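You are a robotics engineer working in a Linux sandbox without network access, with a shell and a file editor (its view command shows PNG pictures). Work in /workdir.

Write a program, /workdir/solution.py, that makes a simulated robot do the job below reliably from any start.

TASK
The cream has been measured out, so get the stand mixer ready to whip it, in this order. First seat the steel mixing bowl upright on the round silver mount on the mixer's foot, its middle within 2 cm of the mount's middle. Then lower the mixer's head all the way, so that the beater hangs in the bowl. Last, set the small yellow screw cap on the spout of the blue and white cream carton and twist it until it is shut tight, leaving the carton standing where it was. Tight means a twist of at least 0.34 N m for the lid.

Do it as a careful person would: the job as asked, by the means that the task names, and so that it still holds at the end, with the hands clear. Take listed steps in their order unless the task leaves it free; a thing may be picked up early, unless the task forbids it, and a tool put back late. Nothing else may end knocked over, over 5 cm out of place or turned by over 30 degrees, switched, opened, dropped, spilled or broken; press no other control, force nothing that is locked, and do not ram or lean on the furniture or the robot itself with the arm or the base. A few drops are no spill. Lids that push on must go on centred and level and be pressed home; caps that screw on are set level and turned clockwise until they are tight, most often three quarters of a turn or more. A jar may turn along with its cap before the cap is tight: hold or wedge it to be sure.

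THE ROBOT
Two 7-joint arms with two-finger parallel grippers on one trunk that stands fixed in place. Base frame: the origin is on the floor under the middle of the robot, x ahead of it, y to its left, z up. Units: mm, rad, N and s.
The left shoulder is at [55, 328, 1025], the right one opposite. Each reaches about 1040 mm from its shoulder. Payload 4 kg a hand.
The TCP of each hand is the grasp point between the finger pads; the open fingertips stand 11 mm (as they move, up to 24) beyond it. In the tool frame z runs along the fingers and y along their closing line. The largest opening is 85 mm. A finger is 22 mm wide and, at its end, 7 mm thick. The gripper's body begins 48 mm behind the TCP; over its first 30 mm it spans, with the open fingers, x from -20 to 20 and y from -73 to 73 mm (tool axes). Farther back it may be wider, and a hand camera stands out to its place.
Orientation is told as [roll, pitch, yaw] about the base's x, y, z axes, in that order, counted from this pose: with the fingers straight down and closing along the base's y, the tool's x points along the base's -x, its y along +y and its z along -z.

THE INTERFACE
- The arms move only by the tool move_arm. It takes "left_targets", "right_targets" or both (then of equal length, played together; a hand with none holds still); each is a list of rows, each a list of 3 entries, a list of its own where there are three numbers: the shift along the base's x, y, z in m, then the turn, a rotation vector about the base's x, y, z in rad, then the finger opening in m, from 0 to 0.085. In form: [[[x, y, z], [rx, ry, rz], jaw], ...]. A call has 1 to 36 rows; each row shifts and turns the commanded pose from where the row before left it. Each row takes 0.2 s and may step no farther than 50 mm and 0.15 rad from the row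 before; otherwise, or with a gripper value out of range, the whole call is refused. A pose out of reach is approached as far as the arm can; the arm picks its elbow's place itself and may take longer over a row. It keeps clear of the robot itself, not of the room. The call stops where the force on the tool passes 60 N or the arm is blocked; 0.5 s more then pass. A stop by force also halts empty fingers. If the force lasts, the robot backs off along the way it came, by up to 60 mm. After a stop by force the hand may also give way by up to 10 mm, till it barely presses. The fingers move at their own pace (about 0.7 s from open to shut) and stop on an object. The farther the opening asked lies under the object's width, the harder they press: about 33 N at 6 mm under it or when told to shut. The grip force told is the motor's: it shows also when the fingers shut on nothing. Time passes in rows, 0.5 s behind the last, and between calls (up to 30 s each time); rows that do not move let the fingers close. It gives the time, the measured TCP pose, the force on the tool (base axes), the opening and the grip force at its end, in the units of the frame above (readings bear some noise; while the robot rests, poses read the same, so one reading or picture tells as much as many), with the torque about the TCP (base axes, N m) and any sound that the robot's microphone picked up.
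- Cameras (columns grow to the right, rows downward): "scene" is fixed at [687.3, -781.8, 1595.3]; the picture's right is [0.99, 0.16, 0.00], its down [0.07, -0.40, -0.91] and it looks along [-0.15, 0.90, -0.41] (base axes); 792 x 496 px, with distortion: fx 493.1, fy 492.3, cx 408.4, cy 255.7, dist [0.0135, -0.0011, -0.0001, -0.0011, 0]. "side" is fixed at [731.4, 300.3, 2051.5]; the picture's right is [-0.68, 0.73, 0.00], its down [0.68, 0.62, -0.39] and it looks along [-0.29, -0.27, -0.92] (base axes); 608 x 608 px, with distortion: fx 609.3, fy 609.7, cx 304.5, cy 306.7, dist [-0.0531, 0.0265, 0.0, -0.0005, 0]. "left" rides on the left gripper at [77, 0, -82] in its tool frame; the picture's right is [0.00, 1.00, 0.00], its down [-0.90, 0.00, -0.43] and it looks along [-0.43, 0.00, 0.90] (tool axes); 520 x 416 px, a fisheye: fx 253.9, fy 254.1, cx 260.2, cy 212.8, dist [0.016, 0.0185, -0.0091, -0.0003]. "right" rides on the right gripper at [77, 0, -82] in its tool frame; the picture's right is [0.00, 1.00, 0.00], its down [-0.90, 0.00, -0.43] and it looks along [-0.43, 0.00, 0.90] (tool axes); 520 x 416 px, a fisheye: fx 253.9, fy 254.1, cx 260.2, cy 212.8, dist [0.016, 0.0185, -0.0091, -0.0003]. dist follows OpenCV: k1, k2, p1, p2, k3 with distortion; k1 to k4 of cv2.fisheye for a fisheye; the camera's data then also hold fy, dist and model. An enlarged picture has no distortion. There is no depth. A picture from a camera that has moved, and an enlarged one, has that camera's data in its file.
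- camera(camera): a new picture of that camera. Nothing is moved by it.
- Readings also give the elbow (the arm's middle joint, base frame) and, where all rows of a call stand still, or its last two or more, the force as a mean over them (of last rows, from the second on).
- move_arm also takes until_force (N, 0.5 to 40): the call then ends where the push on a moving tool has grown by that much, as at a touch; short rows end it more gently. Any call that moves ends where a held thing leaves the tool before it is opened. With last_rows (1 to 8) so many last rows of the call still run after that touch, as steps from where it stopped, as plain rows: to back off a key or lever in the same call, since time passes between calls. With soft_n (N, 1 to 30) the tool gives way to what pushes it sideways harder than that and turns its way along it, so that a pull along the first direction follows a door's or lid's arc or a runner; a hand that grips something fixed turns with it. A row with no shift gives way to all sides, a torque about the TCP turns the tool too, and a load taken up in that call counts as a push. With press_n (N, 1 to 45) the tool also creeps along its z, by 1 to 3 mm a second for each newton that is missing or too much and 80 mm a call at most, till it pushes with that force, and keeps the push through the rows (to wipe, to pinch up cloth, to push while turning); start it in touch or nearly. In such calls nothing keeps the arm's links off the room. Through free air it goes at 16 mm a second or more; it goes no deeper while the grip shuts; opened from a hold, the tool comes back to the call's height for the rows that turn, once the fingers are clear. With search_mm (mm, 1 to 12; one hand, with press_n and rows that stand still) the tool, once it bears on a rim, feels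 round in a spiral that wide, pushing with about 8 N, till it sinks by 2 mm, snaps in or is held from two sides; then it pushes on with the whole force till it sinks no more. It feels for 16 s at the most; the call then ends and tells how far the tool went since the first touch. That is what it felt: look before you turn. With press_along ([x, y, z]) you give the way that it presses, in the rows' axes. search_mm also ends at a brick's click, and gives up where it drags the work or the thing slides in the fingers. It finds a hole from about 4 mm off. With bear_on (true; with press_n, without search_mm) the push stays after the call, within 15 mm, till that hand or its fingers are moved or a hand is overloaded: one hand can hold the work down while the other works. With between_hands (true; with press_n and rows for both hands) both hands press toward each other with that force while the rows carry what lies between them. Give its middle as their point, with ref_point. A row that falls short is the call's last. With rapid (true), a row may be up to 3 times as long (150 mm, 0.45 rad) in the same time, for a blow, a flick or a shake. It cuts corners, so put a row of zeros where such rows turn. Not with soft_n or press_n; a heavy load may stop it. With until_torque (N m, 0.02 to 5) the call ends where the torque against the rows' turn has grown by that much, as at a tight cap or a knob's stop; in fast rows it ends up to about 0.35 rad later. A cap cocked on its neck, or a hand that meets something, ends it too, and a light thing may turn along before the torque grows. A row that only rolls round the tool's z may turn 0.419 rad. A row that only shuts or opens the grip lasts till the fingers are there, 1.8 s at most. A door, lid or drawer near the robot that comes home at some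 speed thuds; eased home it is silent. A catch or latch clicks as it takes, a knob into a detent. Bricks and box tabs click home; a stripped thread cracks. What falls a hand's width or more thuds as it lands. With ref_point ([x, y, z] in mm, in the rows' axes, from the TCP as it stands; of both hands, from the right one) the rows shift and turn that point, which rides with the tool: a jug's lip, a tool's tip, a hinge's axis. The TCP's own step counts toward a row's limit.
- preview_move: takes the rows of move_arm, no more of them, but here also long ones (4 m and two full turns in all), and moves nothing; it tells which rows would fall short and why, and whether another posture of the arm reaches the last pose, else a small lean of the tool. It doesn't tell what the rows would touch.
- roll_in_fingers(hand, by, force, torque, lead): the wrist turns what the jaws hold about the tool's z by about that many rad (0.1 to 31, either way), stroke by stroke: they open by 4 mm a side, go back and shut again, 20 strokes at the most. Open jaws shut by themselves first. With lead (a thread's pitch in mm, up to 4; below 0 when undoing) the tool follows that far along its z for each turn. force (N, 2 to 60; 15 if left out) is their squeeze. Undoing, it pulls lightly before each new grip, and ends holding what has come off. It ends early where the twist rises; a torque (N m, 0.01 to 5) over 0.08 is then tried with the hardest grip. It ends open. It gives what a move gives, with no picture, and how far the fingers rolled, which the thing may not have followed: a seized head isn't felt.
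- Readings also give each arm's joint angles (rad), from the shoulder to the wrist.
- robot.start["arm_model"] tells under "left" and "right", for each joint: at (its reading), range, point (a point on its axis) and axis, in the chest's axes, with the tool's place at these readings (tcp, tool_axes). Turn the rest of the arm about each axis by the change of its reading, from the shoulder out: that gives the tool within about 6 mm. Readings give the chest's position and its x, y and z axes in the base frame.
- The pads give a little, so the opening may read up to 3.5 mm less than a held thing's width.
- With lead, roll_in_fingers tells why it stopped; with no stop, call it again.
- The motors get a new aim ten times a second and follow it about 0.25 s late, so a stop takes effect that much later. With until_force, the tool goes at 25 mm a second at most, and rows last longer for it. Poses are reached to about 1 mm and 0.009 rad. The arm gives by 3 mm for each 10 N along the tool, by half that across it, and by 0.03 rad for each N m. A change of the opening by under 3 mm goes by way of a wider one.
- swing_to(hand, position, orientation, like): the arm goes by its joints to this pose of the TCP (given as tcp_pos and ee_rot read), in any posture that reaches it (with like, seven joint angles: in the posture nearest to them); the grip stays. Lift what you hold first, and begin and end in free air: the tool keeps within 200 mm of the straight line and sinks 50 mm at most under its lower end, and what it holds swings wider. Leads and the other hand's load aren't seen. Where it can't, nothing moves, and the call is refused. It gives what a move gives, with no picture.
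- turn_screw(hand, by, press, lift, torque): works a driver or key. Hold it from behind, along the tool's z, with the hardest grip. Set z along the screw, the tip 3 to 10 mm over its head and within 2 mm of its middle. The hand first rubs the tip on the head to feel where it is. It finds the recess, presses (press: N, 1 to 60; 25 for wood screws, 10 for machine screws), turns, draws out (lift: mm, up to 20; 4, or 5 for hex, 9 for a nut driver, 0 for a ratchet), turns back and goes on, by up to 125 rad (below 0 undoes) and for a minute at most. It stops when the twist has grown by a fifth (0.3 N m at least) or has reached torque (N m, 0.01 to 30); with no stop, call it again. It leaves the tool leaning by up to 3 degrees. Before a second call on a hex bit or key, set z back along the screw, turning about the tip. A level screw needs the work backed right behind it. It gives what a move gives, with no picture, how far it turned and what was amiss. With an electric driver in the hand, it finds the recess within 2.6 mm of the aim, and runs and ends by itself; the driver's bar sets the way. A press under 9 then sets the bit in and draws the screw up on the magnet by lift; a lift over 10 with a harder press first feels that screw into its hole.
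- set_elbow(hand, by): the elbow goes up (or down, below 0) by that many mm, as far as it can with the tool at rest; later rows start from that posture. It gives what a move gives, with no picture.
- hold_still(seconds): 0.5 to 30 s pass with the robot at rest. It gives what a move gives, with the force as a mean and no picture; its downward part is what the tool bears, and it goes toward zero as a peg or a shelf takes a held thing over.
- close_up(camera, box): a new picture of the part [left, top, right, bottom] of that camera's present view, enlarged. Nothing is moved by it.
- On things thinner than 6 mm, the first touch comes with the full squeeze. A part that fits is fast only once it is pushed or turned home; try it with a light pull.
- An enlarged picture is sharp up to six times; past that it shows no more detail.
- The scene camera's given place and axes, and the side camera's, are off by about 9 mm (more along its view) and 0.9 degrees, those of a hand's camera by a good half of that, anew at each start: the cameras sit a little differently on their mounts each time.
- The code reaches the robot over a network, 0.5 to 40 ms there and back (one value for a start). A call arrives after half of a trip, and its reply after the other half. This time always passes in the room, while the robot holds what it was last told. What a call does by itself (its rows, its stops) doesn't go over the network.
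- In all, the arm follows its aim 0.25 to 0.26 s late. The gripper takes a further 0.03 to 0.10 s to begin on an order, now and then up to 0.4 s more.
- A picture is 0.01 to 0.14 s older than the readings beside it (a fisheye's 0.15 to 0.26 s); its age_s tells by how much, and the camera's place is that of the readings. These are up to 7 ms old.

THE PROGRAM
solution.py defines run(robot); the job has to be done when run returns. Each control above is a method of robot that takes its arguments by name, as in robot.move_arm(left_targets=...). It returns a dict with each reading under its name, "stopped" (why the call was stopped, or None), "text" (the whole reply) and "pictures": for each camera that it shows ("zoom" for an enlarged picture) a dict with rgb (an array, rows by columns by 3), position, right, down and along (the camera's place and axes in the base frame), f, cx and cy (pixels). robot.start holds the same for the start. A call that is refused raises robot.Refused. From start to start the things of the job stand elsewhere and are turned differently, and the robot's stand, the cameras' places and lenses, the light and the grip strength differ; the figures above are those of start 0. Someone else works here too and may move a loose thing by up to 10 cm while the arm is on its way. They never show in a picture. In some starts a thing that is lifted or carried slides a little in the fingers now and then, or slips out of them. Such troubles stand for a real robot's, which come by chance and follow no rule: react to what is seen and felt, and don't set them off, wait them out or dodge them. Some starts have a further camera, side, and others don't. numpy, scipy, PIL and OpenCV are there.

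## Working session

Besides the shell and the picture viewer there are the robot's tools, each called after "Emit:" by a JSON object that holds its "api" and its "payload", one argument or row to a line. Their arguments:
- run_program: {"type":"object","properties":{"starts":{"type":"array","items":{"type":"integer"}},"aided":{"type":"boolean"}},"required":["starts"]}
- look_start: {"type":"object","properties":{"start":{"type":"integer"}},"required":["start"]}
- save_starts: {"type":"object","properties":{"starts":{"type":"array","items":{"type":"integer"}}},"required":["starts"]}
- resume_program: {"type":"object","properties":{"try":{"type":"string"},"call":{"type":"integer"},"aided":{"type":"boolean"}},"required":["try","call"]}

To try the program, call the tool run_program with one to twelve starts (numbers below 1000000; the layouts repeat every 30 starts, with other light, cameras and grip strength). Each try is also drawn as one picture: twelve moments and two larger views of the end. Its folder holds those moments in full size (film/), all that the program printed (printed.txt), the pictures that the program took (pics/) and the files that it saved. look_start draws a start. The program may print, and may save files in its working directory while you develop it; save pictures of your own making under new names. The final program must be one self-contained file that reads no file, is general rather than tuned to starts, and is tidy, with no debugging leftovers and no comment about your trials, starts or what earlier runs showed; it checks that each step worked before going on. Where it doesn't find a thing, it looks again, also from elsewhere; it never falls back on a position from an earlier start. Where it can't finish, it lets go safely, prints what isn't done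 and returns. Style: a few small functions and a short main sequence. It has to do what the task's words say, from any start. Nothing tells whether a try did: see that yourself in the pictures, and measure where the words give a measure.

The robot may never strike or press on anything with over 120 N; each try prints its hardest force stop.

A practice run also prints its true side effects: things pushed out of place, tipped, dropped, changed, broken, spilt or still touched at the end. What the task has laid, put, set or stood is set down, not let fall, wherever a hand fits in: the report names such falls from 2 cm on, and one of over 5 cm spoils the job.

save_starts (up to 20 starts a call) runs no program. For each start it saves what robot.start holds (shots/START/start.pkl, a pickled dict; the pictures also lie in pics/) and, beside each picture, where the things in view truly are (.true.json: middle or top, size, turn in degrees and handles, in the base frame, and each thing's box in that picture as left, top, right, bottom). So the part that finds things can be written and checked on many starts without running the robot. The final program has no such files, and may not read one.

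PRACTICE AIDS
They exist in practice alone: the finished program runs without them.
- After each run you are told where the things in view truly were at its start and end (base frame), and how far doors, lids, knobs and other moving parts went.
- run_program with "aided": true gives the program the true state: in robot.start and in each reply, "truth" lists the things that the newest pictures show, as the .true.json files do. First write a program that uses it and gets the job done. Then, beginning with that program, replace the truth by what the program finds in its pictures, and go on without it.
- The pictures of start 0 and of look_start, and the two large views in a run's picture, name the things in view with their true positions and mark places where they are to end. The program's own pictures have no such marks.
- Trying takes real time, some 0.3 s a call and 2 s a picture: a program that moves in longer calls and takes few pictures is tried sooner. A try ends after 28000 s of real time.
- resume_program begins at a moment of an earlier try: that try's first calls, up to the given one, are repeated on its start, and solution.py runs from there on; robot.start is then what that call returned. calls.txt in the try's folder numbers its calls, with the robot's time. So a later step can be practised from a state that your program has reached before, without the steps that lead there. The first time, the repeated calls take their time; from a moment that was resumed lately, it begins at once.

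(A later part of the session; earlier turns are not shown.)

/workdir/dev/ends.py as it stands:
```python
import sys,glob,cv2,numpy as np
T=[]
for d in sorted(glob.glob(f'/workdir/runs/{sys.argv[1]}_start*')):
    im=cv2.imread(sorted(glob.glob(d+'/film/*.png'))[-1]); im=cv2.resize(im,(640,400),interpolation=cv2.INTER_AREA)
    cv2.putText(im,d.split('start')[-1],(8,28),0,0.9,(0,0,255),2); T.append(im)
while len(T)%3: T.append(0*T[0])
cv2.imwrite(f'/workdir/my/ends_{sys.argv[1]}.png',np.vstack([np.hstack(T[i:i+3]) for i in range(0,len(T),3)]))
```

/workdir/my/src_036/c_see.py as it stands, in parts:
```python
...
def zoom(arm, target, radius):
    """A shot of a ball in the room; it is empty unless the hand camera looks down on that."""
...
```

```bash
cd /workdir && cmp solution.py my/final_052.py && echo same && python dev/ends.py 052; ls my/ends_052.png; ls -d runs/052_start*; wc -l solution.py; grep -nE "open\(|pickle|imwrite|\.save\(|truth" solution.py
```

```text
same
my/ends_052.png
runs/052_start390
runs/052_start395
runs/052_start397
runs/052_start399
runs/052_start402
runs/052_start403
runs/052_start407
runs/052_start409
runs/052_start410
runs/052_start411
runs/052_start412
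runs/052_start415
1201 solution.py
```

View /workdir/my/ends_052.png

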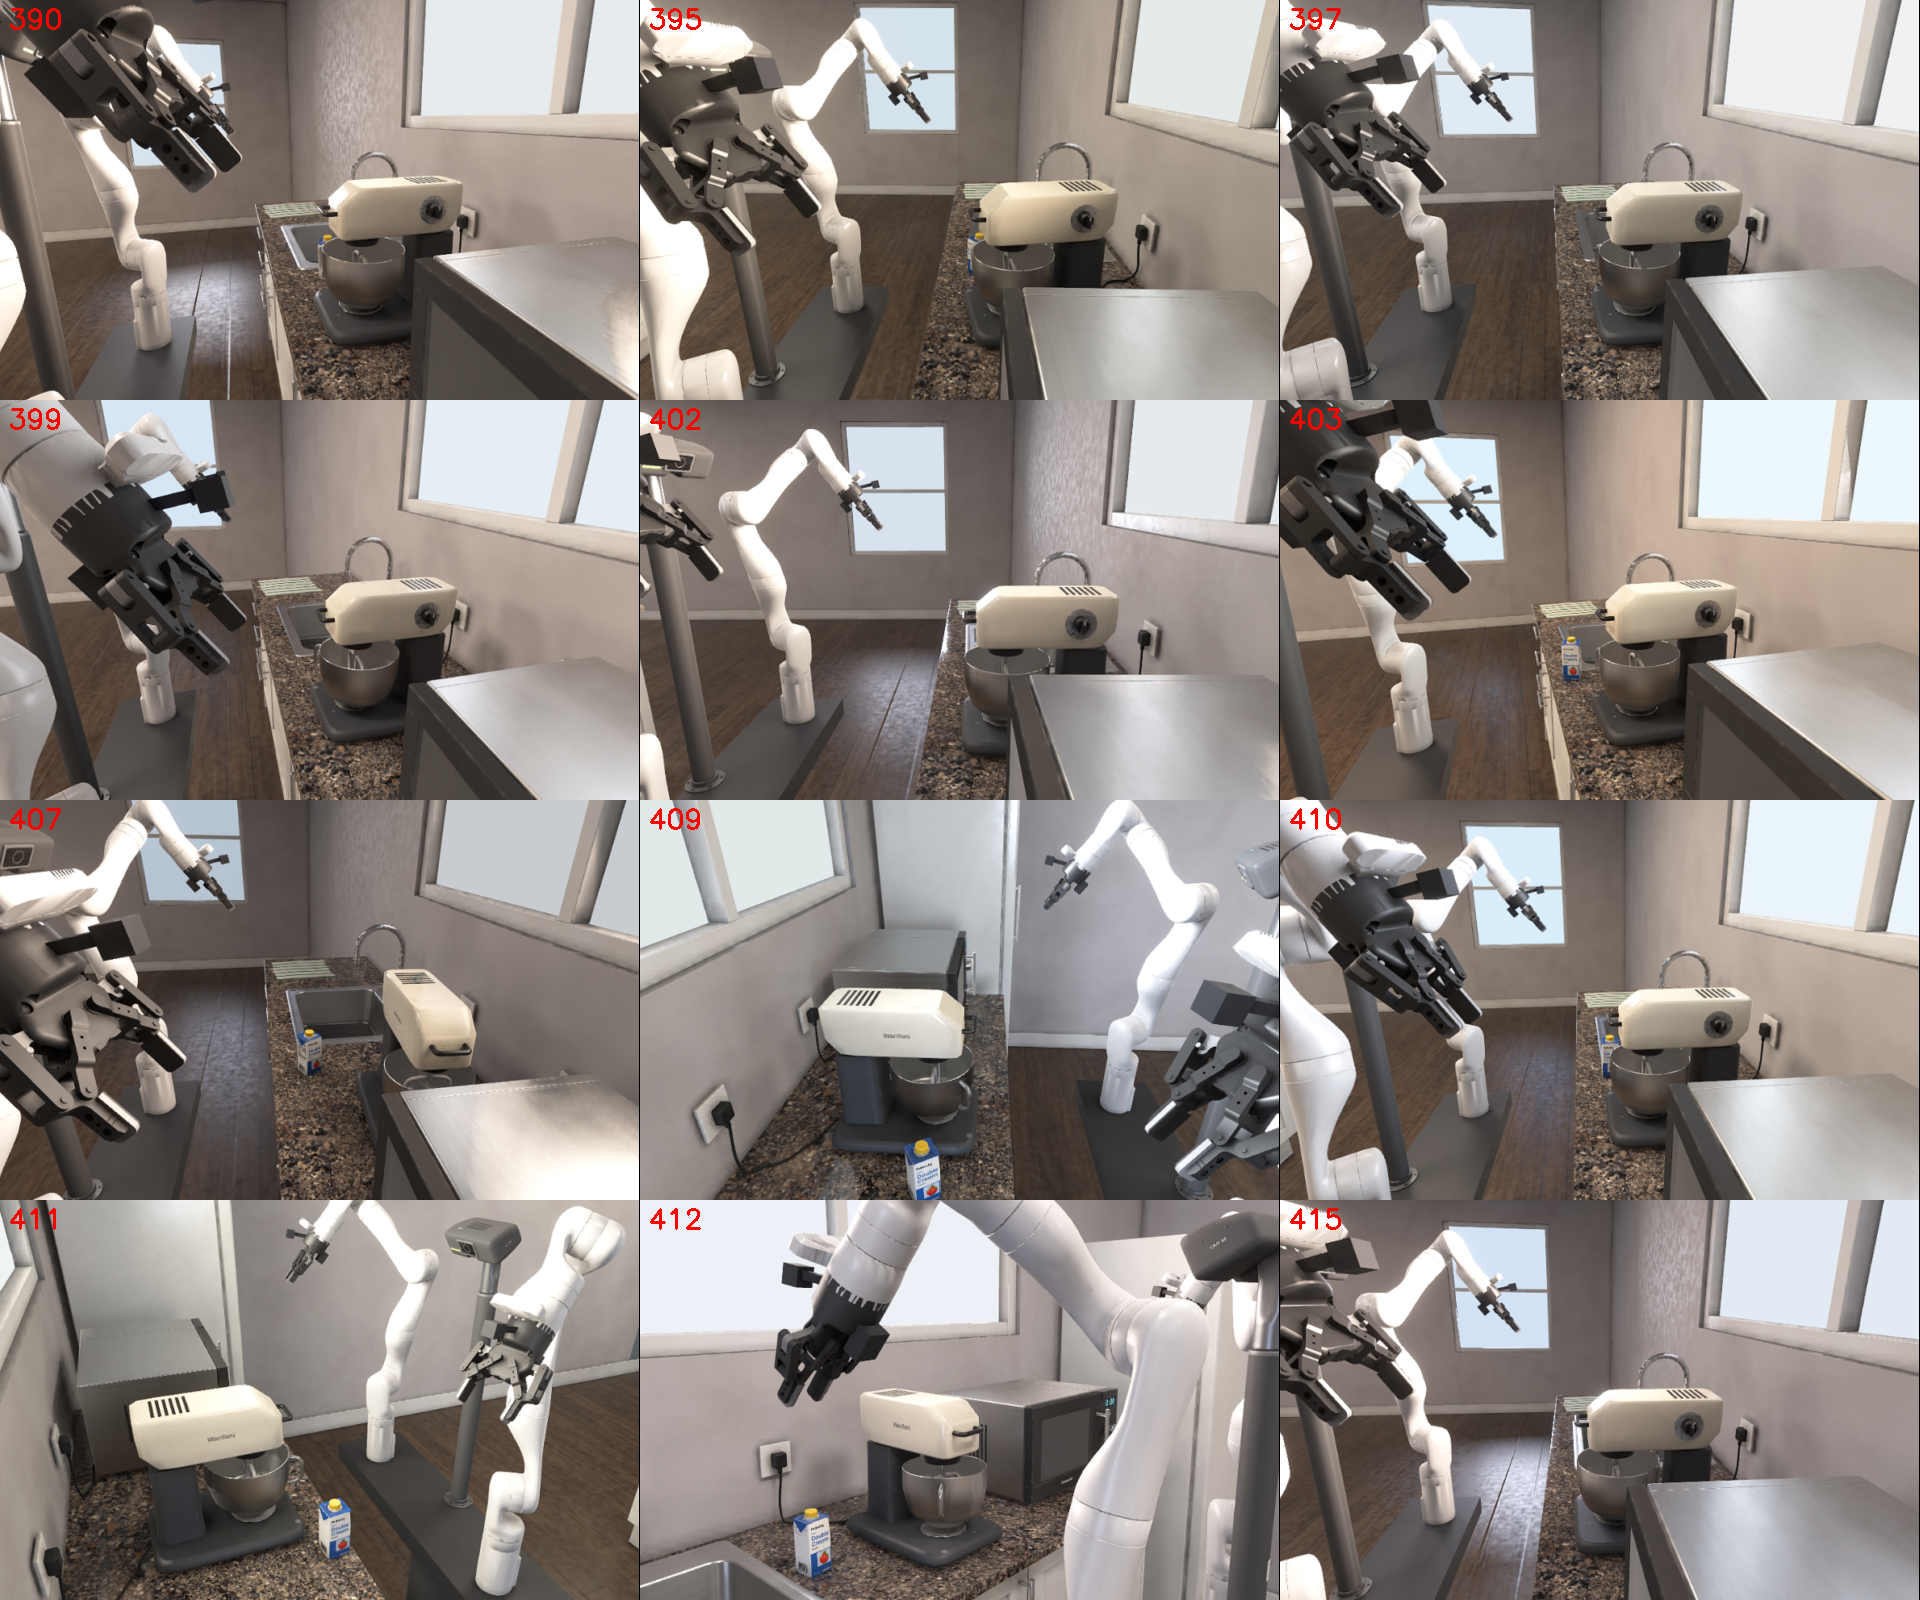

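```bash
cd /workdir && python - <<'E'
import glob
from PIL import Image, ImageDraw
ds=sorted(glob.glob('runs/052_start*'))
W=400
im=Image.new('RGB',(4*W,3*W))
for i,d in enumerate(ds):
    z=sorted(glob.glob(d+'/pics/*zoom.png'))
    if not z: print(d,'none'); continue
    p=Image.open(z[-1]).convert('RGB'); p.thumbnail((W,W))
    ImageDraw.Draw(p).text((5,5),d[-3:],fill=(255,0,0))
    im.paste(p,((i%4)*W,(i//4)*W))
im.save('my/zooms_052.png')
E
ls runs/052_start390; for d in runs/052_start*; do echo "== $d"; cat $d/printed.txt; done
```

```text
calls.txt
film
film.png
pics
printed.txt
solution.py
== runs/052_start390
The bowl is seated, 4 mm from its place on the mount.
The head is down.
The cap is tight: 0.47 N m after 265 degrees.
== runs/052_start395
The bowl is seated, 4 mm from its place on the mount.
The head is down.
The cap is tight: 0.49 N m after 272 degrees.
== runs/052_start397
The bowl is seated, 6 mm from its place on the mount.
The head is down.
The cap is tight: 0.42 N m after 261 degrees.
== runs/052_start399
The bowl is seated, 8 mm from its place on the mount.
The head is down.
The cap is tight: 0.47 N m after 265 degrees.
== runs/052_start402
The bowl is seated, 3 mm from its place on the mount.
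The head is down.
The cap is tight: 0.49 N m after 265 degrees.
== runs/052_start403
The bowl is seated, 4 mm from its place on the mount.
The head is down.
The cap is tight: 0.47 N m after 265 degrees.
== runs/052_start407
The bowl is seated, 4 mm from its place on the mount.
The head is down.
The cap is tight: 0.49 N m after 254 degrees.
== runs/052_start409
The bowl is seated, 2 mm from its place on the mount.
The head is down.
The cap is tight: 0.54 N m after 272 degrees.
== runs/052_start410
The bowl is seated, 6 mm from its place on the mount.
The head is down.
The cap is tight: 0.50 N m after 265 degrees.
== runs/052_start411
The bowl is seated, 6 mm from its place on the mount.
The head is down.
The cap is tight: 0.43 N m after 265 degrees.
== runs/052_start412
The bowl is seated, 6 mm from its place on the mount.
The head is down.
The cap is tight: 0.50 N m after 265 degrees.
== runs/052_start415
The bowl is seated, 4 mm from its place on the mount.
The head is down.
The cap is tight: 0.53 N m after 265 degrees.
```

View /workdir/my/zooms_052.png

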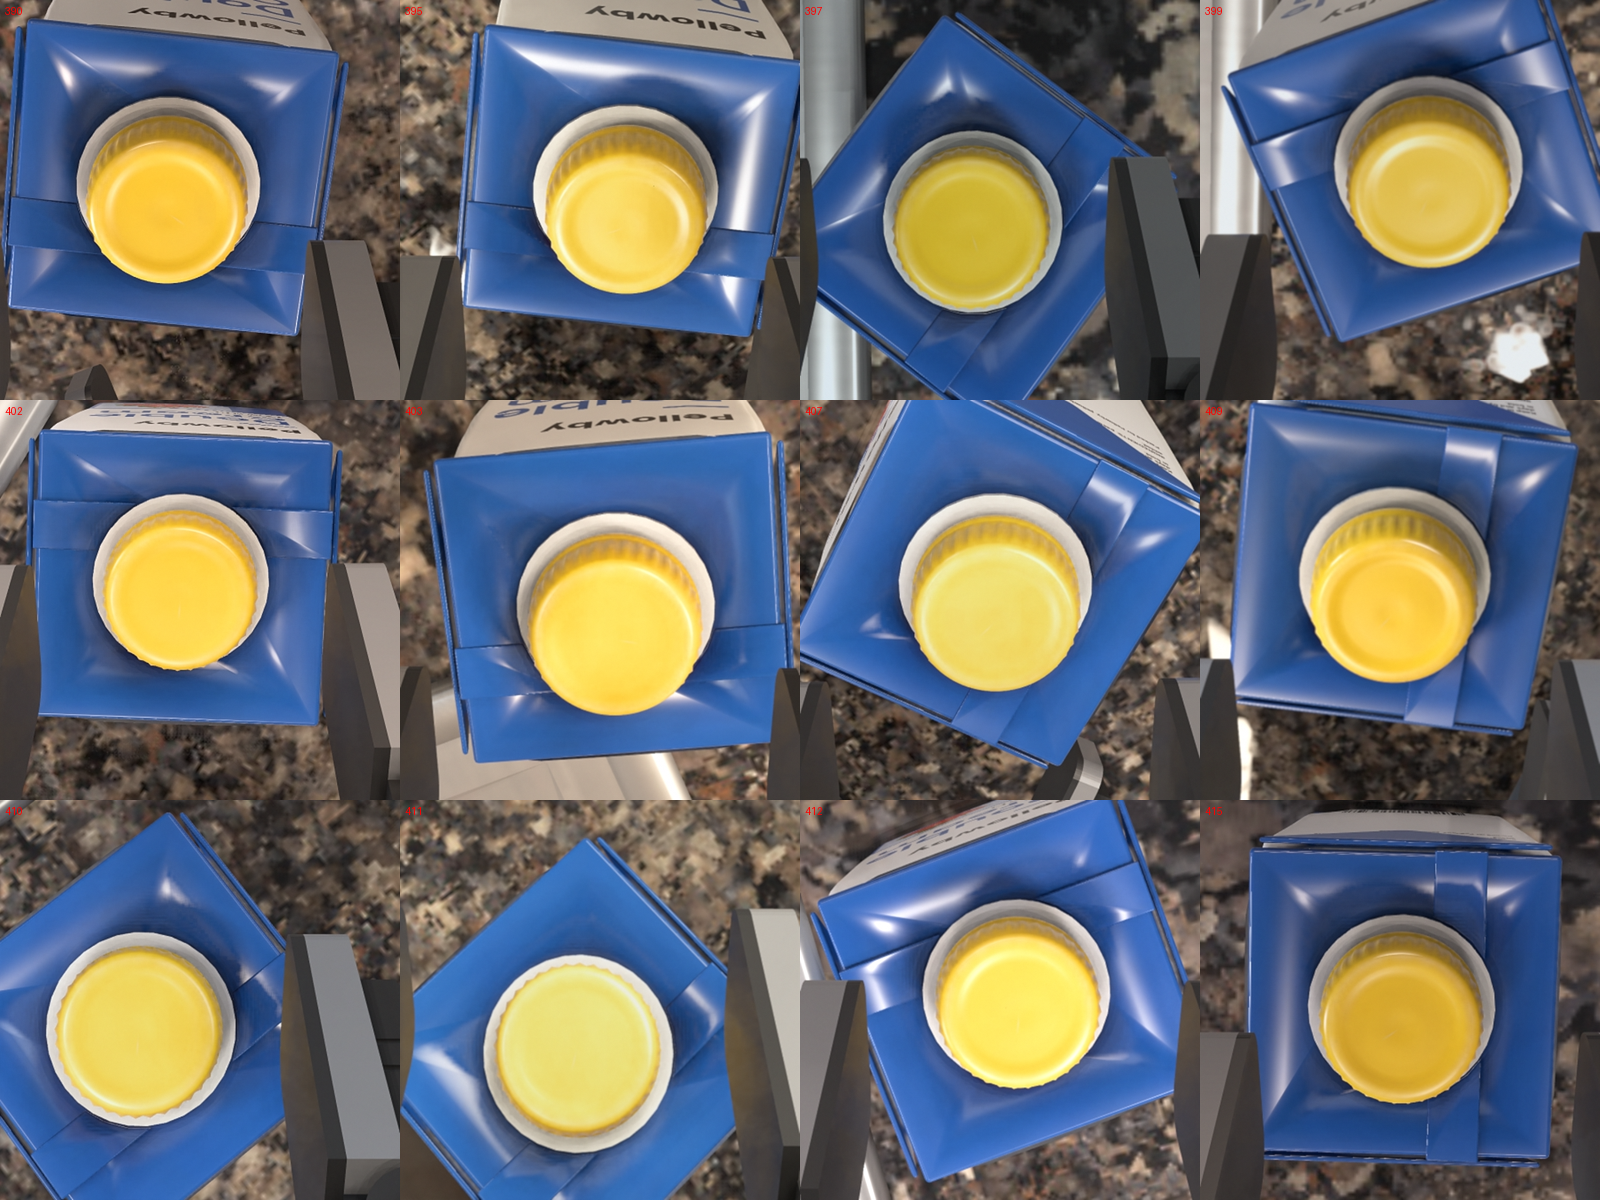

